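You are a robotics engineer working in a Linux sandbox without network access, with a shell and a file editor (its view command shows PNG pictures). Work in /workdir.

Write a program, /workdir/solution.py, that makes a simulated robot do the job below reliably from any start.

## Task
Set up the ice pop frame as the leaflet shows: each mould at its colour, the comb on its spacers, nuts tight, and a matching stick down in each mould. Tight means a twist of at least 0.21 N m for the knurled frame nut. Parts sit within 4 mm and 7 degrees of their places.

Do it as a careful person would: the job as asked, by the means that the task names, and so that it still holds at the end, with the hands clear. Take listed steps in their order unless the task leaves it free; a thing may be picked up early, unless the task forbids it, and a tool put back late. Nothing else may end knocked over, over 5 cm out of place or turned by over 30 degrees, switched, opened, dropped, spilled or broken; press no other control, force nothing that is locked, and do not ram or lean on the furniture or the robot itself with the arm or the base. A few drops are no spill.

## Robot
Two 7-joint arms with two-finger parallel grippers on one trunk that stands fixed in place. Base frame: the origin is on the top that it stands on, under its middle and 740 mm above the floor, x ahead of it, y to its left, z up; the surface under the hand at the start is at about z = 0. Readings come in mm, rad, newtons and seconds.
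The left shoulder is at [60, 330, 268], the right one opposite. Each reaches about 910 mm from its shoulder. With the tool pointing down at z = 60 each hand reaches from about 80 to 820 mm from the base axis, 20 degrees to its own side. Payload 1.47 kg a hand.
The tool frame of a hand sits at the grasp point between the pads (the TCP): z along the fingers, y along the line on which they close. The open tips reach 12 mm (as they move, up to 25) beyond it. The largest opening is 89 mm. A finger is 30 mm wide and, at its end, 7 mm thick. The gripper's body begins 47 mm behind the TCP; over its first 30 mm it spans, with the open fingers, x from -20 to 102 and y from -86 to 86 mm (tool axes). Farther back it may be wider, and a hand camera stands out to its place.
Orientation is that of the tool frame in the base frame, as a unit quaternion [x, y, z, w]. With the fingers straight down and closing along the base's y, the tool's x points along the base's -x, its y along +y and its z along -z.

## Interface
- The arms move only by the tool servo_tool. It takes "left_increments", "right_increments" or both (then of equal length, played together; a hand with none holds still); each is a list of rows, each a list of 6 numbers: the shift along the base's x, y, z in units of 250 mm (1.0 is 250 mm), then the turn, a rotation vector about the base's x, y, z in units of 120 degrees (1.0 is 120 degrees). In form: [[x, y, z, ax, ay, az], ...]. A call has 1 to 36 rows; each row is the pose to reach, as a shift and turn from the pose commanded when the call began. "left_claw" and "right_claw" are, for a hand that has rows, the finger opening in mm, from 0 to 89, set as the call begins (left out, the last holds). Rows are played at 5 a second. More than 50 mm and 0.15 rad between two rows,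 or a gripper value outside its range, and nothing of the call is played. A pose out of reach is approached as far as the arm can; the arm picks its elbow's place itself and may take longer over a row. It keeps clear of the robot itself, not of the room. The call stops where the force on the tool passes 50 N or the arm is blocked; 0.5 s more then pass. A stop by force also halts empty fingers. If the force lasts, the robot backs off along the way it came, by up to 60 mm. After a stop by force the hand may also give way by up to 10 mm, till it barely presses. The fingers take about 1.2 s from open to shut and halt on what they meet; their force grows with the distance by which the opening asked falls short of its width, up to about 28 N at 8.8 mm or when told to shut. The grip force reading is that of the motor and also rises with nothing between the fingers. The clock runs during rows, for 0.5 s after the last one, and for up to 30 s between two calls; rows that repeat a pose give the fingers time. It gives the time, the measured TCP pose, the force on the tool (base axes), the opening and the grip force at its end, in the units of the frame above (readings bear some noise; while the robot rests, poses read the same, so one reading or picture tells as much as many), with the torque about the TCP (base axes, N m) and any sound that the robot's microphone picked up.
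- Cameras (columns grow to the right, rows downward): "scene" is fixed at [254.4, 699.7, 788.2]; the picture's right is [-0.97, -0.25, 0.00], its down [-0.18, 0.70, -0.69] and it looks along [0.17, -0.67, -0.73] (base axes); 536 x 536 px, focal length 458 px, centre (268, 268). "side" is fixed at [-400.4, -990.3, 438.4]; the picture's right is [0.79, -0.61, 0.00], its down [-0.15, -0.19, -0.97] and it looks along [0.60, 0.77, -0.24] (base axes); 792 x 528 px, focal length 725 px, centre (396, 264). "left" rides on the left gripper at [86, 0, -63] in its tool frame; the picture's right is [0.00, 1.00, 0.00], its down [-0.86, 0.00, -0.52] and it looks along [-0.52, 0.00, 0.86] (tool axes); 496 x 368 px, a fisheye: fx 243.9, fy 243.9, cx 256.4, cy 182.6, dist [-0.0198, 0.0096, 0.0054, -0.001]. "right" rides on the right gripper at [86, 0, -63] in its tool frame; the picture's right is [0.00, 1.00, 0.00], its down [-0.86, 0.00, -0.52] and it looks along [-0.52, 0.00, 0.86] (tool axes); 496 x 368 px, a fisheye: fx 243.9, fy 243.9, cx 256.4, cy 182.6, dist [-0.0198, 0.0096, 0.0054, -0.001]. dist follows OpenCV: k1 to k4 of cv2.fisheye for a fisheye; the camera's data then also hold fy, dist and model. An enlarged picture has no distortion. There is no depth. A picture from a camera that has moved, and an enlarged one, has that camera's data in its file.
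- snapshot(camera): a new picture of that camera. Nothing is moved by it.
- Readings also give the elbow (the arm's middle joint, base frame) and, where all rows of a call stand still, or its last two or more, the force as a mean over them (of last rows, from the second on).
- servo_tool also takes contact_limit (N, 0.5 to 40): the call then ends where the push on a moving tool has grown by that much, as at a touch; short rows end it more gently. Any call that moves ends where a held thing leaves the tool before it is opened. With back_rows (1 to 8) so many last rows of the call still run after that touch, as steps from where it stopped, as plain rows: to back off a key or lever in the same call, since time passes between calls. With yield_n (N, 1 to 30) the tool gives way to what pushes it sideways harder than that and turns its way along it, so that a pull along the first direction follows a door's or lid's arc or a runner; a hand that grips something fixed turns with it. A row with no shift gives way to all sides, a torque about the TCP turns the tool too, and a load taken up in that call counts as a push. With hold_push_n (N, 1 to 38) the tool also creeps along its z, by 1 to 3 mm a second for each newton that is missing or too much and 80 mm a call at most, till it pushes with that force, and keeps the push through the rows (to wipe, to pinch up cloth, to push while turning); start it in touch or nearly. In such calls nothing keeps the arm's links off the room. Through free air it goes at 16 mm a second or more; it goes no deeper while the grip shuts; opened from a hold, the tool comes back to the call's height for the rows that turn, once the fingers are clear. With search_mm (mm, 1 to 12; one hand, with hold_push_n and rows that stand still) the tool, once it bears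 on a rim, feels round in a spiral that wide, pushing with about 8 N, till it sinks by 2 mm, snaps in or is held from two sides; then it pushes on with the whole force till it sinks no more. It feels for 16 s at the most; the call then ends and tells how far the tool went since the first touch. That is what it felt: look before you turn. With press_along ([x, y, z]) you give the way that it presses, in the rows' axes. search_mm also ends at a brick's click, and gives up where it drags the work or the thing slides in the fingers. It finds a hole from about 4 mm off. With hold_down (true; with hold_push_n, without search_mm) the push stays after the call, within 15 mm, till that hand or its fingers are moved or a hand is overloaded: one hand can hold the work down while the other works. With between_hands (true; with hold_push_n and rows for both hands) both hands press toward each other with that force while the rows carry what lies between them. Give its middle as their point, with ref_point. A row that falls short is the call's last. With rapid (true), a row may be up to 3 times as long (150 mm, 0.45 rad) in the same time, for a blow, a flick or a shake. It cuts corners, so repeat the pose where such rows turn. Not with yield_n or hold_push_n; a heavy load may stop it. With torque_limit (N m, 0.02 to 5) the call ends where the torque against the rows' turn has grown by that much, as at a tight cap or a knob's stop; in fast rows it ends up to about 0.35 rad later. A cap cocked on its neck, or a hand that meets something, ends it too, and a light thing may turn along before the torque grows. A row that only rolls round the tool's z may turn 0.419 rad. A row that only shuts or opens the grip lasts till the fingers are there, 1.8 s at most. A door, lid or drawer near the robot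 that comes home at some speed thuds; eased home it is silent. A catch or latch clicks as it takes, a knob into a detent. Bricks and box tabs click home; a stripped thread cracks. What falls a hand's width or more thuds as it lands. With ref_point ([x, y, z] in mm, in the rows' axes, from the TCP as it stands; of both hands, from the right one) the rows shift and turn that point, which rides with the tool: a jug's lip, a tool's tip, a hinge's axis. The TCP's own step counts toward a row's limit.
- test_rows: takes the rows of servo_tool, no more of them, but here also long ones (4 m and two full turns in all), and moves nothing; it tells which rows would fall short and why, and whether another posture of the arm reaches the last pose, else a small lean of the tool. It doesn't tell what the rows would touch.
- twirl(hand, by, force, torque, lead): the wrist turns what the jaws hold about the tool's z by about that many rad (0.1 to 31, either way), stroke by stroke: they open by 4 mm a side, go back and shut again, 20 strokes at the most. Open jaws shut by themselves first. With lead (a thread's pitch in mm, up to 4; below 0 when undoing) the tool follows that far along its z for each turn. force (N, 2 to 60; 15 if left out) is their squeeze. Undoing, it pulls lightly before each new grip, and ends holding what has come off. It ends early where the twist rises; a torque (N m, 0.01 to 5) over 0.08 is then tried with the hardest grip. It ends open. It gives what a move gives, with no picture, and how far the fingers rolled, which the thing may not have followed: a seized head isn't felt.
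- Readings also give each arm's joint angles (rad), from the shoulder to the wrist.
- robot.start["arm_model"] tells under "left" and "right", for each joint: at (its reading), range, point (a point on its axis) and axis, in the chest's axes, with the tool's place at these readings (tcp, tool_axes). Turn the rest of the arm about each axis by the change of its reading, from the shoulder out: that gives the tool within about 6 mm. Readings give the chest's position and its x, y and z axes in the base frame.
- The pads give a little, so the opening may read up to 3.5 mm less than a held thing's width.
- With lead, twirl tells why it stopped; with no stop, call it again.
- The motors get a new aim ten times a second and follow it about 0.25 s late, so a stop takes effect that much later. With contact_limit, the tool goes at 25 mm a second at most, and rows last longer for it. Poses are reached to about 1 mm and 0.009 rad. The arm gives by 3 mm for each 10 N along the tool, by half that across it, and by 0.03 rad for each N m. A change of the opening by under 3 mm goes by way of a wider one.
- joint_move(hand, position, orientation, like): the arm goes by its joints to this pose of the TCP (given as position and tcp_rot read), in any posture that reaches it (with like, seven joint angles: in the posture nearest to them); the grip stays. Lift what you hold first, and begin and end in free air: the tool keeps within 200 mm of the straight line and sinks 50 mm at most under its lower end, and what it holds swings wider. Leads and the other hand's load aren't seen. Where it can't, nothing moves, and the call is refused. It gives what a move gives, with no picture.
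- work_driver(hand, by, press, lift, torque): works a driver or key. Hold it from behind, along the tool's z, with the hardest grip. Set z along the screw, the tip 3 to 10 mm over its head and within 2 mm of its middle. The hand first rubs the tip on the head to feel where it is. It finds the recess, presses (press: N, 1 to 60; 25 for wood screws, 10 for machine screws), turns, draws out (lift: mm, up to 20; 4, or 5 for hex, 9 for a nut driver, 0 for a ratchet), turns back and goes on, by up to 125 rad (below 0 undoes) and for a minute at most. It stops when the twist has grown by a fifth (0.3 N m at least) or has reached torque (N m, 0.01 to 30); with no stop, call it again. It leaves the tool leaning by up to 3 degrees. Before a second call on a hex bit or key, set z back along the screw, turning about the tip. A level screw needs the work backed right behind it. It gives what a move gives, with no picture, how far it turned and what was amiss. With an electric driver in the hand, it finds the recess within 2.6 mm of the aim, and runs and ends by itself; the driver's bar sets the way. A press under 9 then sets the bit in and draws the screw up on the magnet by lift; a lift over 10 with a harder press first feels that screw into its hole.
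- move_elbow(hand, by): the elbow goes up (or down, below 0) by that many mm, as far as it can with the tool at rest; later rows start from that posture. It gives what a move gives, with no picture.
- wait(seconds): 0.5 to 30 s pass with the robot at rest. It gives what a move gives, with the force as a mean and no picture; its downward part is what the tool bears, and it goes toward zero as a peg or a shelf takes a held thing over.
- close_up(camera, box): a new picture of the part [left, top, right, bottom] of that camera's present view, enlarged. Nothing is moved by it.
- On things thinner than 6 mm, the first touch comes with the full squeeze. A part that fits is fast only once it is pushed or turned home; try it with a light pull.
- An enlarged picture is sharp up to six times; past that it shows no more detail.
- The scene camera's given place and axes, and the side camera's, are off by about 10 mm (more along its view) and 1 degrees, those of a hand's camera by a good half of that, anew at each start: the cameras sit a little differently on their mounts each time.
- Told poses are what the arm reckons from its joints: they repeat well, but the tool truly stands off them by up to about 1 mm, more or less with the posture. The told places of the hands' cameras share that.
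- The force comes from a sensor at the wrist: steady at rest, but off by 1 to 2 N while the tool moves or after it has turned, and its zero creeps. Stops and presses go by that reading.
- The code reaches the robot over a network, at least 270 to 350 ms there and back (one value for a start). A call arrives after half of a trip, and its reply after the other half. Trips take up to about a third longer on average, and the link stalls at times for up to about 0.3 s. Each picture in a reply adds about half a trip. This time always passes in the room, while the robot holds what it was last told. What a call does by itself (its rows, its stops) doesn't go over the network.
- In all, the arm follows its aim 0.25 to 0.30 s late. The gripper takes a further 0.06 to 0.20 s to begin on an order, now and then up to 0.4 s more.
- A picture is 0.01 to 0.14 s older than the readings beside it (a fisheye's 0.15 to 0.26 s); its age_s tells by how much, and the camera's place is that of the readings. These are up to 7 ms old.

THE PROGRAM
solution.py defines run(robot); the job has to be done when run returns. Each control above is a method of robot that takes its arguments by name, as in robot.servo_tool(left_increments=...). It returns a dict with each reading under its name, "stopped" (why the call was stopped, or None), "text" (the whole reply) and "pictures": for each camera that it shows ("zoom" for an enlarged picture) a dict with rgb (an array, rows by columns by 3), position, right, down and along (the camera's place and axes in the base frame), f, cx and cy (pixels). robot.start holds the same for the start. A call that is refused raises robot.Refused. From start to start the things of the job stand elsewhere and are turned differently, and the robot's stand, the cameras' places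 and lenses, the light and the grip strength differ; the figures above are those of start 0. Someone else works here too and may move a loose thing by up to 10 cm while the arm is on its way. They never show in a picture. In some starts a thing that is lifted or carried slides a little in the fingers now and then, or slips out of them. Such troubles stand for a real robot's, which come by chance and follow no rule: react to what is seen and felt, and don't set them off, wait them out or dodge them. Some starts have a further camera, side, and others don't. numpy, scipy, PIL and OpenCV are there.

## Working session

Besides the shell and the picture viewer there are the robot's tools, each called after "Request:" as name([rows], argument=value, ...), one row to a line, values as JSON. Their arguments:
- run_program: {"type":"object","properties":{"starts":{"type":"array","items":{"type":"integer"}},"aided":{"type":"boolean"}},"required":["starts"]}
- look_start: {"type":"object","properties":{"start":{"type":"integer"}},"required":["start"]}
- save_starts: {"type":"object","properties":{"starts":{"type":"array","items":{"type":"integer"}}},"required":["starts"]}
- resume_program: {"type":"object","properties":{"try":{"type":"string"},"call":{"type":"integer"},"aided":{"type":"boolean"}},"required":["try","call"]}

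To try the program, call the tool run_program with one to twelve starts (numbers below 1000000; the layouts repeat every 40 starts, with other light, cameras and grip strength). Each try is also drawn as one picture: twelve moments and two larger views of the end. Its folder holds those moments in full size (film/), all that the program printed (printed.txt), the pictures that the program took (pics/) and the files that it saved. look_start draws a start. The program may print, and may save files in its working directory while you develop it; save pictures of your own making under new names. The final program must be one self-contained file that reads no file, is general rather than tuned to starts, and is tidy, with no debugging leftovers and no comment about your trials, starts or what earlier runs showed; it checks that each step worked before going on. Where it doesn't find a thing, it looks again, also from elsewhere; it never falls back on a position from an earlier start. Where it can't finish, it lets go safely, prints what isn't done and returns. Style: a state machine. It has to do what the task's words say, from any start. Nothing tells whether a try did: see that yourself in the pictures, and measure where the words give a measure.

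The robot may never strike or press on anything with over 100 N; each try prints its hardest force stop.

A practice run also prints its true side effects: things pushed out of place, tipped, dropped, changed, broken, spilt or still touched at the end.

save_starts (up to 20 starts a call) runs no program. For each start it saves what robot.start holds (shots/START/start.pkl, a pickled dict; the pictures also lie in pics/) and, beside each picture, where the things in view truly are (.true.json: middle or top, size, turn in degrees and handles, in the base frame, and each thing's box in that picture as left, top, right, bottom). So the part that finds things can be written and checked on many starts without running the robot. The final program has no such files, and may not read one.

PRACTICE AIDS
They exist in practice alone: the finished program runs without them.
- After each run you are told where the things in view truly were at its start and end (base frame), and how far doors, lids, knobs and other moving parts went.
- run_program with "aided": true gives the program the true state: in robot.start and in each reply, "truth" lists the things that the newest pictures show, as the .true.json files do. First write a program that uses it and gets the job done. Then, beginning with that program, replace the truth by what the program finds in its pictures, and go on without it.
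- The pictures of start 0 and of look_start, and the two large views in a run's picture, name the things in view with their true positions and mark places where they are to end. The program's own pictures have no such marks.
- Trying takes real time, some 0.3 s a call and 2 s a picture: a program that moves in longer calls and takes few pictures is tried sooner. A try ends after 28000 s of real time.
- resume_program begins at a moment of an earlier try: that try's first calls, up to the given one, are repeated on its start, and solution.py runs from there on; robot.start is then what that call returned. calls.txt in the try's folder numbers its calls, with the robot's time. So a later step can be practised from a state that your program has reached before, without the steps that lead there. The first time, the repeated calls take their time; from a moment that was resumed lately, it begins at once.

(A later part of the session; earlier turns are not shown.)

```bash
cd /workdir && cat src/i_grasp.py
```

```text
# ---------------------------------------------------------------- planning grips

STROKE = 120 * DEG
HOVER, SLIDE = 18.0, 15.0


class Grip:
    """One way to hold a part: the tool's pose in the part's frame, as the fingers close and once they hold it.

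    The hand may pitch about the line between its pads, stand aside of that line, or come in with a slight roll.
    """

    def __init__(self, kind, place, width, pitch, depth, play, aside, roll):
        self.width, self.opening = width, min(width + 2 * play, OPEN)
        self.pitch, self.roll = pitch, roll
        self.is_coaxial = pitch == aside == roll == 0 and place[2, 2] > 0.9
        on_line = place @ pointing_down(0, pitch * DEG)
        reach = [aside, 0, depth - tip_reach(width)]
        self.in_part = self.at_pick = on_line @ shift(reach)
        if roll:
            low_tip = [0, np.sign(roll) * (self.opening / 2 + 3.7), tip_reach(width)]
            self.at_pick = self.in_part @ about(low_tip, X * roll * DEG)
        self.standoff = 28 + min(45, depth - ((kind.shape.corners - place[:3, 3]) @ on_line[:3, 2]).min())
        self.cost = (4 * kind.depths.index(depth) + 2 * (width != kind.widths[0]) + 5 * (self.opening < width + 10)
                     + 6 * (kind is COMBS and pitch != 0) + 8 * (aside != 0) + 0.7 * abs(roll))

    def backed_off(self, pose):
        return pose @ shift(-Z * self.standoff)


class Hook(Grip):
    """The lower corners of two leaning finger tips, set in neighbouring funnels of the comb to draw it to one side."""

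    def __init__(self, x, side, lean, camera_up):
        self.width = self.opening = SLOTS[1] - SLOTS[0] - 7.3
        self.pitch, self.roll, self.standoff, self.side = camera_up * lean, 0, 35, side
        self.cost = abs(x) / 8 + abs(lean - 22) / 2
        rise = max(1.5, (4.7 - 11 * np.sin(lean * DEG)) / np.cos(lean * DEG))
        self.in_part = self.at_pick = (shift([x, 2.5 * side, COMB_TOP + rise])
                                       @ pointing_down(-side * camera_up * np.pi / 2, self.pitch * DEG)
                                       @ shift([10.5 * camera_up, 0, 4.5 - tip_reach(self.opening)]))

    def cost_along(self, way):
        return 3 * abs(way[0]) if way[1] * self.side > 0.2 else np.inf


class Rake(Grip):
    """The blade of a stick in a grip, set down behind a part to sweep it one way. It may slant to the side."""

    SLACK = 4.0

    def __init__(self, part, grip, way, slant):
        self.width = self.opening = grip.width
        self.cost, self.way = 20 + abs(slant) / 10, way @ part.pose[:3, :3]
        back = part.bulk - apply(part.pose, part.shape.points)
        behind = (back[np.abs(back @ np.cross(Z, way)) < 9] @ way).max() + self.SLACK + 1
        stick = flat(*(part.bulk - behind * way)[:2], heading(way), 9) @ turn(X * slant * DEG) @ shift(Z * -5.8)
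        self.in_part = self.at_pick = inverse(part.pose) @ stick @ grip.in_part
        self.stick = inverse(grip.in_part)
        self.blade = np.pad(apply(self.stick, STICK.points[::6]), ((0, 0), (0, 1)))

    def backed_off(self, pose):
        return pose @ shift(self.stick[:3, 2] * 70)

    def cost_along(self, way):
        return 0 if way @ self.way > 0.99 else np.inf


HOOKS = [Hook(*hook) for hook in itertools.product((0, -48, 48), (-1, 1), (22, 16, 12, 32), (1, -1))]


def ways_round(part):
    return circle(2, 0, steps=24) @ turn(Z * heading(part.pose[:3, 1]))[:3, :3].T


@functools.cache
def grips_of(kind):
    places = [(flat(0, 0, yaw * DEG, kind.grip_height), width) for yaw, width in kind.widths.items()]
    length = kind.shape.high[2]
    if length < OPEN:
        places += [(shift(Z * length / 2) @ turn(X * side * np.pi / 2), length) for side in (-1, 1)]
    holds = list(itertools.product(places, range(-180, 180, 10)))
    variants = [(7, 0, 0), (3.5, 0, 0)]
    if kind is MOULDS:
        variants += [(3.5, 0, side * roll) for side in (-1, 1) for roll in (5, 10)]
        at_foot = [(flat(0, 0, yaw * DEG, 22), width - 10) for yaw, width in kind.widths.items()]
        holds += itertools.product(at_foot, [side * pitch for side in (-1, 1) for pitch in range(80, 160, 10)])
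    else:
        variants += [(3.5, side * 9, 0) for side in (-1, 1)]
    return [Grip(kind, *place, pitch, depth, *variant)
            for (place, pitch), depth, variant in itertools.product(holds, kind.depths, variants)]


class Transfer:
    """A plan to take a part by a grip and set it down at a goal, which is its seat or a place on the way.

    A borrowed stick first goes on an errand: a transfer in which it rakes another part.
    """

    def __init__(self, arm, part, grip, goal, cost, seat=None):
        self.arm, self.part, self.grip, self.goal, self.cost, self.seat = arm, part, grip, goal, cost, seat
        self.errand, self.failures = None, 0

    @property
    def pick(self):
        return self.part.pose @ self.grip.at_pick

    @property
    def place(self):
        return self.goal @ inverse(self.arm.load_in_tool)

    @property
    def short(self):
        return self.part.pose[2, 3] - self.goal[2, 3]

    @property
    def depth(self):
        return self.seat.depth - self.early if self.seat else 0.0

    @property
    def early(self):
        """How far above its seat the part is let go, to slide home by itself."""
        return SLIDE * max(0, round((self.goal - self.seat.pose)[2, 3] / SLIDE)) if self.seat else 0.0


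def cheapest(plans):
    return min((plan for plan in plans if plan and plan.cost < np.inf), key=lambda plan: plan.cost, default=None)


def lean_cost(down):
    """A cost for a tool whose z has this downward part."""
    lean = np.arccos(np.clip(down, -1, 1))
    return np.where(lean < 75 * DEG, 5 * lean + 5 * lean ** 2, np.inf)


def lean_costs(kind, pose, goal):
    """For each grip of a kind, what it costs to take a part from this pose and what to set it down at that goal."""
    grips = grips_of(kind)
    return (lean_cost(-np.array([grip.at_pick[:3, 2] for grip in grips]) @ pose[2, :3]) + [grip.cost for grip in grips],
            lean_cost(-np.array([grip.in_part[:3, 2] for grip in grips]) @ goal[2, :3]))


class GripPlanner:
    """Weighs the ways of taking one part and setting it down. Poses at which an arm has failed are shunned."""

    def __init__(self, cell, part, shunned, *left_out):
        self.cell, self.part, self.shunned = cell, part, shunned
        self.space, self.blade_space = cell.space(part, *left_out), cell.blade_space(part)
        spins = range(0, 360, 60) if part.kind.is_round and tilt_of(part.pose) > 3 else [0]
        self.rests = [rest @ turn(Z * spin * DEG) for rest in part.kind.rests for spin in spins
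                      if part.kind is not STICKS or tilt_of(rest)]
        self.lift = self.space.way_out(part.balls())[2] if part.kind is STICKS and tilt_of(part.pose) < 1 else 0.0
        self.known = {}

    def tightness(self, arm, grip, pose, rise=0.0):
        """A cost for how little room the arm has at this pose, on its way out, and so far above; endless for none."""
        key = arm.hand, grip.opening, rise, np.int32(np.rint(100 * pose)).tobytes()
            self.known[key] = self.weigh(arm, grip, pose, rise)

    def weigh(self, arm, grip, pose, rise):
        balls = hand_balls(grip.opening)
        stages = [(0, balls), (0, hand_balls(grip.width)), (12, balls), (25, balls)]
        if any(self.space.gap(move_balls(pose @ shift(-Z * back), hand), 5) < 1 for back, hand in stages):
            return np.inf
        if isinstance(grip, Rake) and self.blade_space.gap(move_balls(pose, grip.blade), 5) < 1.5:
            return np.inf
        gap = np.inf
        for place in [shift(Z * 8) @ pose, grip.backed_off(pose)] + [shift(Z * rise) @ pose] * bool(rise):
            joints = arm.linkage.posture(place)
            gap = -np.inf if joints is None else min(gap, arm.gap(self.space, joints, balls))
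            if gap < 1:
                return np.inf
        hand = move_balls(pose, balls)
        to_trunk = ball_gaps(hand, self.cell.trunk_balls).min()
        to_other = ball_gaps(hand, arm.other.linkage.column()[-1:]).min()
        failures = sum(20 if norm(turn_between(pose, at)) < 0.3 else 6
                       for other, at in self.shunned if arm is other and norm((pose - at)[:3, 3]) < 25)
        return np.square(max(0, 9 - gap) / 2) + max(0, 40 - to_trunk) / 3 + max(0, 110 - to_other) / 12 + failures

    def best_goal(self, arm, grip, pick, goals, rise=0.0, limit=np.inf):
        """The cheapest of these goals (each a cost and a pose) for a part that is held by this grip."""
        lean = lean_cost(-goals[0][1][2, :3] @ grip.in_part[:3, 2])
        options = [(cost + lean + 0.4 * arm.effort(goal @ grip.in_part, pick), goal)
                   for cost, goal in goals if cost + lean < limit]
        best = limit, None
        for cost, goal in sorted(options, key=lambda option: option[0]):
            if cost >= best[0]:
                break
            cost += self.tightness(arm, grip, goal @ grip.in_part, rise)
            best = min(best, (cost, goal), key=lambda option: option[0])
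        return best

    def plan(self, goals, arms=None, rise=0.0):
        """The cheapest transfer to one of these goals, or None."""
        if not goals:
            return None
        grips = grips_of(self.part.kind)
        now, later = lean_costs(self.part.kind, self.part.pose, goals[0][1])
        later += min(cost for cost, _ in goals)
        best, limit = None, np.inf
        for k, arm in itertools.product(np.argsort(now + later), arms or self.cell.arms):
            if now[k] + later[k] >= limit - 1:
                break
            pick = self.part.pose @ grips[k].at_pick
            cost = now[k] + 0.4 * arm.effort(pick)
            if cost + later[k] < limit:
                cost += self.tightness(arm, grips[k], pick, self.lift)
            if cost + later[k] < limit:
                rest, goal = self.best_goal(arm, grips[k], pick, goals, rise, limit - cost)
                if goal is not None:
                    limit = cost + rest
                    best = Transfer(arm, self.part, grips[k], goal, limit)
        return best

    def handiest(self, point):
        """The arm that reaches a point best: the nearer one, unless it is hemmed in."""
        return min(self.cell.arms, key=lambda arm: norm(arm.linkage.shoulder - point)
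                   - 3 * min(self.space.box_gaps(arm.linkage.shoulder[None], slice(None)).min(), 265))

    def free_places(self, arms, toward, rest):
        """Goals on open parts of the table that these arms reach, on the way toward a point."""
        cell, part = self.cell, self.part
        steps = [np.arange(90 - side / 2, side / 2 - 90, 20.0) for side in TABLE_SIZE]
        points = apply(cell.table.pose, [[x, y, 3] for x, y in itertools.product(*steps)])
        room = np.minimum(self.space.box_gaps(points, slice(-1)).min(0),
                          ball_gaps(np.pad(points, ((0, 0), (0, 1))), self.space.balls) - 40)
        costs = np.square(np.maximum(0, 85 - room) / 14) + (norm(points - part.middle) + norm(points - toward)) / 130
        for arm in arms:
            costs += np.square(np.maximum(0, np.abs(norm((points - arm.linkage.shoulder)[:, :2]) - 430) - 170) / 25)
        costs[room < 38] = np.inf
        lowest = apply(rest, part.shape.corners)[:, 2].min()
        lying = shift(-apply(rest, part.shape.middle) * [1, 1, 0] - Z * lowest) @ rest
        goals = []
        while costs.min() < np.inf and len(goals) < 140:
            point = points[costs.argmin()]
            poses = [flat(*point[:2], yaw * DEG) @ lying for yaw in range(0, 360, 30)]
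            goals += [(costs.min(), pose) for pose in poses
                      if self.space.gap(move_balls(pose, shape_balls(part.shape)), floor=False) > 12]
            costs[norm(points - point) < 90] = np.inf
        return goals

    def with_next_step(self, goals, seat):
        """These goals for a lying part, each with the added cost of taking it from there into its seat."""
        grips, lying, ways = grips_of(self.part.kind), goals[0][1], []
        now, later = lean_costs(self.part.kind, lying, seat.pose)
        for k, arm in itertools.product(np.argsort(now + later)[:np.sum(now + later < np.inf)], self.cell.arms):
            if len(ways) < 8 and Space([]).gap(move_balls(lying @ grips[k].at_pick, hand_balls(grips[k].width))) > 1:
                cost = now[k] + self.best_goal(arm, grips[k], arm.pose, seat.goals(), seat.depth + HOVER)[0]
                ways += [(cost, arm, grips[k])] * int(cost < np.inf)
        least = min([cost for cost, _, _ in ways], default=0)

        def added(goal):
            costs = [cost - least + self.tightness(arm, grip, goal @ grip.at_pick) for cost, arm, grip in ways]
            return min([45] + costs)

        return [(cost + added(goal), goal) for cost, goal in goals]

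    def plan_into(self, seat):
        plan = self.plan_twirl() if self.part.seat is seat else self.plan(seat.goals(), rise=seat.depth + HOVER)
        if plan:
            plan.seat = seat
        return plan

    def plan_twirl(self):
        """A grip along a nut's axis with room for the wrist's strokes, or None."""
        part, plans = self.part, []
        for arm, grip in itertools.product(self.cell.arms, grips_of(part.kind)):
            pose = part.pose @ grip.in_part
            joints = arm.linkage.posture(pose @ turn(Z * STROKE / 2)) if grip.is_coaxial and not grip.cost else None
            if joints is not None and abs(joints[6]) < 1.5:
                room = [self.tightness(arm, grip, pose @ turn(Z * angle)) for angle in np.linspace(0, STROKE, 5)]
                plans.append(Transfer(arm, part, grip, part.pose, max(room) + joints[6] ** 2 + 0.4 * arm.effort(pose)))
        return cheapest(plans)

    def place_aside(self, arm, grip):
        """An open place on the table for a part that is already held; aslant, if the hand can't lay it flat."""
        for rest in self.rests + [turn(axis * 55 * DEG) for axis in (X, -X, Y, -Y)]:
            goals = self.free_places([arm], self.part.middle, rest)
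            if goals and (goal := self.best_goal(arm, grip, arm.pose, goals)[1]) is not None:
                return goal
        raise NoWay(f"there is no place to set the {self.part} down")

    def plan_aside(self, seat=None):
        """A transfer to an open place on the table, on the way to a seat, in the best rest that can be reached."""
        toward = seat.pose[:3, 3] if seat else self.part.middle
        for rest in self.rests:
            plans = []
            for arm in self.cell.arms:
                goals = self.free_places({arm, self.handiest(toward)}, toward, rest)
                if goals and seat and tilt_of(rest):
                    goals = self.with_next_step(goals, seat)
                plans.append(self.plan(goals, [arm]))
            if any(plans):
                return cheapest(plans)
        return None

    def plan_room(self):
        """A transfer that makes room to grip the part: it draws the part out, or takes a neighbour away."""
        plans = (GripPlanner(self.cell, other, self.shunned).plan_aside() for other in self.blockers())
        drag = self.plan_drag(HOOKS, self.cell.arms) if self.part.kind is COMBS else self.plan_rake()
        return cheapest([drag, next(filter(None, plans), None)])

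    def blockers(self):
        """The loose parts that have to go before this one can be taken; none if that wouldn't help."""
        cell, part = self.cell, self.part
        near = sorted((other for other in cell.parts() if other is not part and not other.seat),
                      key=lambda other: Space([other]).gap(part.balls(), 300, floor=False))
        for count in (1, 2, 4, 8):
            if plan := GripPlanner(cell, part, self.shunned, *near[:count]).plan([(0, part.pose)]):
                hand = np.vstack([move_balls(plan.pick @ shift(-Z * back), hand_balls(plan.grip.opening))
                                  for back in (0, 15, 30)])
                return [other for other in near[:count] if Space([other]).gap(hand, floor=False) < 9]
        return []

    def drag_goals(self):
        """Places near the part that it can slide to and where a hand has room to grip it, each with a cost."""
        part, goals = self.part, []
        costs = lean_costs(part.kind, part.pose, part.pose)[0]
        grips = [(cost, grip) for cost, grip in zip(costs - costs.min(), grips_of(part.kind))
                 if cost < 14 and grip.opening < grip.width + 10]
        hands = [(cost - 5, move_balls(part.pose @ grip.at_pick, hand_balls(grip.opening)))
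                 for cost, grip in grips[::1 + 2 * (len(grips) // 150)]]
        least = min(0, self.space.gap(part.balls(), floor=False) - 1)
        for way in np.pad(ways_round(part), ((0, 0), (0, 1))):
            for far in (12, 18, 24, 32, 42, 54, 70, 90, 120, 150, 180):
                gap = self.space.gap(part.balls() + far * way, floor=False)
                if gap < least:
                    break
                room = max(self.space.gap(hand + far * way, floor=False) - cost / 2 for cost, hand in hands)
                if room > 2:
                    goals.append((far / 10 + max(0, 12 - room) + max(0, 12 - gap), shift(far * way[:3]) @ part.pose))
        return sorted(goals, key=lambda goal: goal[0])

    def plan_drag(self, holds, arms):
        """A transfer that draws the part by one of these holds along the table to where it can be gripped, or None."""
        part, best, limit = self.part, None, np.inf
        for hold, arm in itertools.product(sorted(holds, key=lambda hold: hold.cost), arms):
            for cost, goal in itertools.takewhile(lambda option: hold.cost + option[0] < limit, self.drag_goals):
                way = (goal - part.pose)[:3, 3]
                cost += hold.cost + hold.cost_along(unit(way) @ part.pose[:3, :3])
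                for share, weight in ((0, 1), (1, 1), (1 / 3, 0.2), (2 / 3, 0.2)):
                    if cost < limit:
                        cost += weight * self.tightness(arm, hold, shift(share * way) @ part.pose @ hold.in_part)
                if cost < limit:
                    best, limit = Transfer(arm, part, hold, goal, cost), cost - 1
        return best

    def plan_rake(self):
        """A transfer that borrows a stick, from its holder or else from the frame, to rake the part out, or None."""
        cell, part, plans = self.cell, self.part, []
        lenders = [(GripPlanner(cell, stick, self.shunned), stick.seat or Slit(stick)) for stick in cell.parts(STICKS)
                   if stick.at_rest and tilt_of(stick.pose) < 0.1 and part.heights.max() < 60]
        for arm, grip in itertools.product(cell.arms, grips_of(STICKS)):
            loans = (Transfer(arm, lender.part, grip, lender.part.pose, 40 * bool(lender.part.seat)
                              + lender.tightness(arm, grip, lender.part.pose @ grip.at_pick, seat.depth + HOVER), seat)
                     for lender, seat in lenders if grip.is_coaxial and grip.cost < 3)
            if loan := cheapest(loans):
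                rakes = [Rake(part, grip, way, slant) for way in ways_round(part) for slant in range(-60, 61, 15)]
                loan.errand = self.plan_drag(rakes, [arm])
                loan.cost += loan.errand.cost if loan.errand else np.inf
                plans.append(loan)
        return cheapest(plans)
```

```bash
cd /workdir && cat src/j_job.py
```

```text
# ---------------------------------------------------------------- the job

SEATINGS = {MOULDS: (10.0, PLATE_TOP), SPACERS: (PLATE_TOP, STUD_TOP), COMBS: (102.0, STUD_TOP),
            NUTS: (121.5, STUD_TOP), STICKS: (38.0, 114.0)}
LOOSE = {MOULDS: 8, SPACERS: 5, COMBS: 4, NUTS: 3.5, STICKS: 3}
THREAD_PITCH, THREAD_RUN = 1.25, 7.5
TWIST = 0.36
PATIENCE = 25
AWKWARD = 70


class Seat:
    """A place in the frame for one part. The part's foot enters it at the mouth and ends at the height."""

    def __init__(self, cell, kind, colour, x):
        self.cell, self.kind, self.colour, self.x = cell, kind, colour, x
        self.height, mouth = SEATINGS[kind]
        self.depth = mouth - self.height
        self.run_down, self.tight = 0.0, False

    def __str__(self):
        return f"{self.colour} {self.kind.name} at {self.x:+.0f} mm"

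    @property
    def part(self):
        return next((part for part in self.cell.riders if part.seat is self), None)

    @property
    def done(self):
        return self.part is not None and (self.tight or self.kind is not NUTS)

    @property
    def pose(self):
        base = self.cell.frame.pose
        for part in self.cell.riders:
            if part.kind is COMBS and self.kind is STICKS:
                base = part.pose @ shift(-Z * part.seat.height)
        return base @ shift([self.x, 0, self.height])

    def poses(self, step=15):
        step = step if self.kind.is_round else 360 if self.kind is COMBS else 180
        return [self.pose @ turn(Z * yaw * DEG) for yaw in range(0, 360, step)]

    def goals(self):
        """Poses to let a part go at, each with a cost. A stick may slide the last bit, if the hand needs the room."""
        slides = (0, SLIDE, 2 * SLIDE) if self.kind is STICKS else (0,)
        return [(slide, shift(Z * slide) @ pose) for slide in slides for pose in self.poses()]

    def nearest(self, pose):
        return max(self.poses(1), key=lambda seated: seated[:3, 0] @ pose[:3, 0])

    def holds(self, part):
        """Whether this part sits here. A nut does so anywhere on its thread."""
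        if (part.kind, part.colour) != (self.kind, self.colour):
            return False
        off = part.bulk - apply(self.pose, part.kind.middle)
        if self.kind is NUTS:
            off[2] -= np.clip(off[2], -THREAD_RUN, 2)
        askew = turn_between(part.pose, self.nearest(part.pose)) * [1, 1, 0.5]
        return norm(off) < 3.5 and norm(askew) < 6 * DEG

    def take(self, part):
        part.pose = shift(-Z * self.run_down) @ self.nearest(part.pose)
        part.seat, part.at_rest = self, True


class Slit(Seat):
    """The place in the holder where a stick stands, and to which it goes back."""

    pose = None

    def __init__(self, stick):
        super().__init__(None, STICKS, stick.colour, 0)
        self.pose, self.depth = stick.pose, BLADE_TOP

    def take(self, part):
        part.pose, part.at_rest = self.pose, True


def seats_for(cell, labels):
    """All seats, in the leaflet's order."""
    seats = []
    for kind, colour, count in PARTS:
        places = [x for x, label in zip(SLOTS, labels) if label == colour] or (STUDS if count == 2 else [0.0])
        seats += [Seat(cell, kind, colour, x) for x in places]
    return seats


def next_transfer(cell, parts, seats, shunned):
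    """The best move toward filling these seats: straight in, by way of the table, or first of a part in the way."""
    on_frame = [part for part in parts if Space([cell.frame]).gap(part.balls(), floor=False) < 25 < part.bulk[2] - 50]
    pairs = min((list(zip(parts, order)) for order in itertools.permutations(seats)),
                key=lambda pairs: sum(norm(part.middle - seat.pose[:3, 3]) ** 2 - 1e7 * (part.seat is seat)
                                      for part, seat in pairs))
    pairs = [(part, seat) for part, seat in pairs if part in on_frame] or pairs
    planners = [(GripPlanner(cell, part, shunned), seat) for part, seat in pairs]
    direct = cheapest(planner.plan_into(seat) for planner, seat in planners)
    if direct and direct.cost < AWKWARD:
        return direct
    planners = [(planner, seat) for planner, seat in planners if not planner.part.seat]
    aside = cheapest(planner.plan_aside(seat) for planner, seat in planners
                     if not (direct and planner.part.set_aside))
    if plan := cheapest([direct, aside]) or cheapest(planner.plan_room() for planner, _ in planners):
        return plan
    for part, _ in pairs:
        cell.things.remove(part)
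    raise Trouble(f"the {parts[0]} can't be gripped as it seems to lie")


class Job:
    """The state machine. Each state is a method that does one step, checks it, and returns the next state."""

    def __init__(self, robot):
        self.cell = Cell(robot)
        self.lookout = Lookout(self.cell)
        self.shunned = []
        self.transfer = None
        self.most_done = self.tries = 0

    def run(self):
        state = self.survey
        while state:
            try:
                state = state()
            except Trouble as trouble:
                print(f"Trouble in '{state.__name__}': {trouble}")
                self.tries += 1
                state = self.recover if self.tries < PATIENCE else self.give_up
            except Exception as error:
                print(f"Error in '{state.__name__}': {error!r}")
                state = state != self.give_up and self.give_up

    def survey(self):
        self.cell.seats = seats_for(self.cell, self.lookout.survey())
        return self.choose

    def choose(self):
        """Plans the next transfer for the first step of the leaflet that isn't done."""
        cell = self.cell
        self.transfer = None
        for seat, part in itertools.product(cell.seats, cell.parts()):
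            if not seat.part and not part.seat and seat.holds(part):
                seat.take(part)
        seats = [seat for seat in cell.seats if not seat.done]
        done = len(cell.seats) - len(seats)
        self.tries, self.most_done = (0, done) if done > self.most_done else (self.tries + 1, self.most_done)
        if self.tries >= PATIENCE:
            return self.give_up
        if not seats:
            return self.inspect
        kind, colour = seats[0].kind, seats[0].colour
        seats = [seat for seat in seats if seat.kind is kind and seat.colour == colour]
        parts = [part for part in cell.parts(kind, colour) if not part.seat or part.seat in seats]
        if not parts:
            raise Trouble(f"no {colour} {kind.name} is in sight")
        for part in parts:
            if not part.is_sure and not part.seat:
                self.lookout.study(part)
                return self.choose
        self.transfer = next_transfer(cell, parts, seats, self.shunned)
        return self.approach

    def approach(self):
        """Takes the open hand over the part, and looks whether it is still there."""
        plan, cell = self.transfer, self.cell
        arm, part, grip, pick = plan.arm, plan.part, plan.grip, plan.pick
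        over = grip.backed_off(pick)
        try:
            arm.travel(over, grip.opening, between(over, pick), [grip.backed_off(plan.goal @ grip.in_part)])
        except NoWay:
            self.shunned.append((arm, pick))
            return self.choose
        view = arm.picture_of(part)
        if part.refit([view], cell.things, span=10) < SEEN or self.lookout.doubts([view], part):
            raise Trouble(f"the {part} isn't where it was")
        self.lookout.check_around(view, part.bulk)
        moved = norm((plan.pick - pick)[:3, 3]) > 5 or norm(turn_between(pick, plan.pick)) > 0.12
        if moved or GripPlanner(cell, part, []).tightness(arm, grip, plan.pick) == np.inf:
            return self.choose
        return self.grip

    def grip(self):
        plan = self.transfer
        arm, part, grip = plan.arm, plan.part, plan.grip
        last = [plan.pick @ shift(-Z * back) for back in (7, 3, 0)]
        first = plan.pick @ shift(Z * (8 - grip.standoff))
        arm.play([first] + between(first, last[0]) + last[1:], contact_limit=5)
        if norm((arm.pose - plan.pick)[:3, 3]) > 3:
            raise Trouble(f"the fingers met something on the way to the {part}")
        if isinstance(grip, Hook):
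            return self.drag
        if part.seat and part.kind is NUTS:
            return self.tighten
        arm.grip_to(0)
        if not -4 < arm.opening - grip.width < 3:
            raise Trouble(f"the {part} isn't between the fingers")
        arm.load, arm.load_in_tool, part.seat = part, inverse(grip.in_part), None
        return self.lift

    def lift(self):
        plan, arm = self.transfer, self.transfer.arm
        if not arm.lift_clear():
            arm.load = None
            raise Trouble(f"the {plan.part} is caught")
        return self.rake if plan.errand else self.redirect if plan.failures else self.carry

    def rake(self):
        """Sweeps a part out of its corner with the held stick. Where it has got to is found out later."""
        plan, arm = self.transfer, self.transfer.arm
        errand, plan.errand = plan.errand, None
        part, rake, start = errand.part, errand.grip, errand.pick
        way = (errand.goal - part.pose)[:3, 3]
        end = shift(way + rake.SLACK * unit(way)) @ start
        self.shunned.append((arm, start))
        arm.travel(rake.backed_off(start), onward=between(rake.backed_off(start), start) + between(start, end))
        part.is_sure = False
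        if not arm.play(between(arm.aim, start, 6), contact_limit=4):
            arm.play(between(arm.aim, end, 6) + [shift(way) @ start], contact_limit=4)
        arm.move(between(arm.aim, rake.backed_off(arm.aim), 20))
        return self.carry

    def redirect(self):
        """After a failure with the part still in hand, finds the frame anew and tries again, or sets the part aside."""
        plan, arm, cell = self.transfer, self.transfer.arm, self.cell
        goal, views = None, []
        if plan.seat and plan.failures < 3:
            self.lookout.look(apply(cell.frame.pose, [[x, 0, PLATE_TOP] for x in SLOTS]), 330, views, [arm], (0, 20))
            self.lookout.follow_frame(views)
            planner = GripPlanner(cell, plan.part, self.shunned)
            goal = planner.best_goal(arm, plan.grip, arm.pose, plan.seat.goals(), plan.seat.depth + HOVER)[1]
        if goal is None:
            plan.seat, goal = None, GripPlanner(cell, plan.part, self.shunned).place_aside(arm, plan.grip)
        plan.goal = goal
        return self.carry

    def carry(self):
        plan, arm = self.transfer, self.transfer.arm
        above = shift(Z * (plan.depth + HOVER if plan.seat else 30)) @ plan.place
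        arm.travel(above, onward=between(above, plan.place))
        return self.aim

    def drag(self):
        plan, arm = self.transfer, self.transfer.arm
        if arm.play(between(arm.aim, shift((plan.goal - plan.part.pose)[:3, 3]) @ arm.aim, 5.5), contact_limit=12):
            raise Trouble(f"the {plan.part} caught on something")
        arm.aim = arm.pose
        return self.release

    def aim(self):
        """Finds, from one place, how the part sits in the fingers and where its seat is."""
        plan, arm = self.transfer, self.transfer.arm
        wide = arm.picture_of(plan.part)
        close = arm.picture(plan.part.middle, min(2.6 * plan.part.shape.radius + 25, 130))
        seen = self.lookout.fit_load(arm, [close, wide], roll=0.3 + abs(plan.grip.roll) / 3)
        if plan.seat:
            if not seen:
                raise Trouble(f"the {plan.part} isn't seen in the fingers")
            if not self.lookout.fit_frame([wide], ends_hidden=plan.part.kind is COMBS):
                raise Trouble("the frame isn't where it was")
            plan.goal = shift(Z * plan.early) @ plan.seat.nearest(plan.goal)
        return self.lower

    def lower(self):
        """Lowers the part onto its goal, slowly where it enters the seat and where it comes to rest."""
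        plan, arm, depth = self.transfer, self.transfer.arm, self.transfer.depth
        heights = np.r_[np.arange(depth + 4, depth - 6, -2.0), np.arange(depth - 9, 3, -5.0), 1.5]
        heights = [height for height in heights if 1 < height < plan.short + 1] + [-0.5]
        poses = [shift(Z * height) @ plan.place for height in heights]
        arm.play(between(arm.aim, poses[0]) + poses[1:], contact_limit=7)
        return self.feel if plan.seat and plan.short > LOOSE[plan.part.kind] else self.release

    def feel(self):
        """Where the part has stopped short of its seat, presses it lightly, and then feels round for the way in."""
        plan, arm, short = self.transfer, self.transfer.arm, self.transfer.short
        for search in ({}, {"search_mm": 4}, {"search_mm": 7}):
            arm.play([arm.aim] * 7, hold_push_n=8, press_along=[0, 0, -1], **search)
            arm.aim = arm.pose
            if plan.short < max(short - 3, LOOSE[plan.part.kind]):
                plan.goal = shift(-Z * plan.short) @ plan.part.pose
                return self.lower
        raise Trouble(f"the {plan.part} doesn't go into its seat")

    def tighten(self):
        """Runs a nut down by some turns. It is tight if it takes the full twist at the end of its thread."""
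        plan, arm, seat = self.transfer, self.transfer.arm, self.transfer.seat
        reply = self.cell.call("twirl", hand=arm.hand, by=11 * STROKE, lead=THREAD_PITCH, torque=TWIST)
        seat.run_down = min(THREAD_RUN, seat.run_down + THREAD_PITCH * reply["fingers rolled"] / (2 * np.pi))
        seat.tight = "rose to the torque" in (reply["stopped"] or "")
        if seat.tight and seat.run_down < THREAD_RUN - 3:
            print(f"The {seat} binds, and is turned back.")
            turns = seat.run_down / THREAD_PITCH + 1
            seat.run_down, seat.tight = 0.0, False
            self.cell.call("twirl", hand=arm.hand, by=-2 * np.pi * turns, lead=-THREAD_PITCH, torque=2 * TWIST)
        arm.aim = arm.pose
        plan.goal = shift(-Z * seat.run_down) @ seat.nearest(plan.goal)
        return self.release

    def release(self):
        plan, arm = self.transfer, self.transfer.arm
        arm.load = None
        arm.grip_to(plan.grip.opening)
        if stopped := arm.play(between(arm.aim, plan.grip.backed_off(arm.aim), 20)):
            raise Trouble(stopped)
        return self.check

    def check(self):
        """Looks whether the part stays where it was put."""
        plan, part, things = self.transfer, self.transfer.part, self.cell.things
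        part.pose = shift(-Z * plan.early) @ plan.goal
        part.at_rest, part.set_aside = True, plan.seat is None
        if plan.early:
            self.lookout.study(part)
            return self.choose
        view = plan.arm.picture_of(part)
        if plan.seat:
            self.lookout.fit_frame([view])
            plan.seat.take(part)
        if part.refit([view], things, span=4) < SEEN or (plan.seat and not plan.seat.holds(part)):
            raise Trouble(f"the {part} isn't where it was put")
        if plan.seat:
            plan.seat.take(part)
            fit([view], [part.freedom()], things, (3, 2))
        return self.choose

    def recover(self):
        """Sets down what is still held, or else frees the hand and looks anew where the trouble was."""
        plan, cell = self.transfer, self.cell
        if not cell.seats:
            return self.survey
        if not plan:
            self.lookout.rescan(cell.frame.middle)
            return self.choose
        arm, part = plan.arm, plan.part
        self.shunned.append((arm, plan.place if arm.load else plan.pick))
        cell.call("wait", seconds=1.5)
        if arm.load and arm.is_gripping and not part.seat:
            plan.failures += 1
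            return self.lift
        arm.load = part.seat = self.transfer = None
        cell.things.remove(part)
        arm.back_out()
        self.lookout.rescan(part.bulk)
        return self.choose

    def inspect(self):
        """Looks over the finished frame from both sides, which also leaves the hands clear of it."""
        cell, views = self.cell, []
        for _ in range(3):
            self.lookout.look(apply(cell.frame.pose, [[x, 0, 110] for x in SLOTS]), 290, views, pitches=(0, -20))
        self.lookout.follow_frame(views)
        amiss = [part for part in cell.riders if self.lookout.doubts(views, part)]
        for part in amiss:
            cell.things.remove(part)
        if amiss:
            raise Trouble(f"the {amiss[0]} isn't in its seat")
        print("The frame is set up.")

    def give_up(self):
        """Lowers what is held until it rests on something, lets go, and tells what is left to do."""
        for arm in self.cell.arms:
            with contextlib.suppress(Trouble):
                if arm.load:
                    arm.play(between(arm.aim, shift(-Z * arm.load.heights.min()) @ arm.aim), contact_limit=4)
            arm.load = None
            with contextlib.suppress(Trouble):
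                arm.back_out()
        print("Not done:", ", ".join(str(seat) for seat in self.cell.seats if not seat.done) or "the whole job")


def run(robot):
    Job(robot).run()
```

```bash
cd /workdir && sed -n 170,235p runs/057_start599/calls.txt | cut -c1-170; ls runs/057_start599; cat pic.py
```

```text
170 303.3 s servo_tool
171 303.8 s test_rows
172 304.1 s close_up
173 304.6 s close_up
174 309.5 s servo_tool
175 311.0 s servo_tool
176 312.4 s servo_tool
177 312.7 s close_up
178 316.5 s test_rows
179 321.3 s servo_tool
180 324.2 s joint_move
181 324.5 s test_rows
182 326.4 s servo_tool
183 326.7 s test_rows
184 327.0 s close_up
185 353.0 s test_rows
186 354.9 s servo_tool
187 356.1 s servo_tool
188 356.4 s test_rows
189 356.8 s close_up
190 359.6 s servo_tool
191 361.5 s servo_tool
192 361.8 s test_rows
193 363.8 s servo_tool
194 365.1 s servo_tool
195 365.4 s test_rows
196 365.7 s close_up
197 366.2 s close_up
198 369.0 s servo_tool
199 370.4 s servo_tool
200 371.9 s servo_tool
201 372.2 s close_up
202 400.0 s servo_tool
203 400.3 s test_rows
204 400.6 s close_up
205 403.4 s servo_tool
206 405.1 s servo_tool
207 405.4 s test_rows
208 407.5 s servo_tool
209 408.6 s servo_tool
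210 408.9 s test_rows
211 409.2 s close_up
212 409.7 s close_up
213 412.4 s servo_tool
214 413.9 s servo_tool
215 415.4 s servo_tool
216 415.7 s close_up
217 444.5 s servo_tool
218 444.8 s test_rows
219 445.1 s close_up
220 447.9 s servo_tool
221 449.6 s servo_tool
222 449.9 s test_rows
223 451.9 s servo_tool
224 453.0 s servo_tool
225 453.3 s test_rows
226 453.7 s close_up
227 454.1 s close_up
228 457.1 s servo_tool
229 458.6 s servo_tool
230 460.0 s servo_tool
231 460.4 s close_up
232 486.2 s test_rows
233 489.5 s servo_tool
234 489.8 s test_rows
235 490.1 s close_up
calls.txt
film
film.png
pics
printed.txt
solution.py
# pic.py size cols run:n ...
from PIL import Image,ImageDraw
import glob,sys
def of(run,n):
    fs=sorted(glob.glob(f'runs/{run}/pics/*_zoom.png'),key=lambda f:int(f.split('/')[-1].split('_')[0]))
    ns=[int(l.split()[0]) for l in open(f'runs/{run}/calls.txt') if 'close_up' in l];return fs[ns.index(int(n))]
S,C=int(sys.argv[1]),int(sys.argv[2]);A=sys.argv[3:]
M=Image.new('RGB',(S*C,S*((len(A)+C-1)//C)))
for k,a in enumerate(A):
    im=Image.open(of(*a.split(':'))).convert('RGB').resize((S,S));ImageDraw.Draw(im).text((5,5),a,fill=(255,0,0));M.paste(im,(k%C*S,k//C*S))
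M.save('v/a.png')
```

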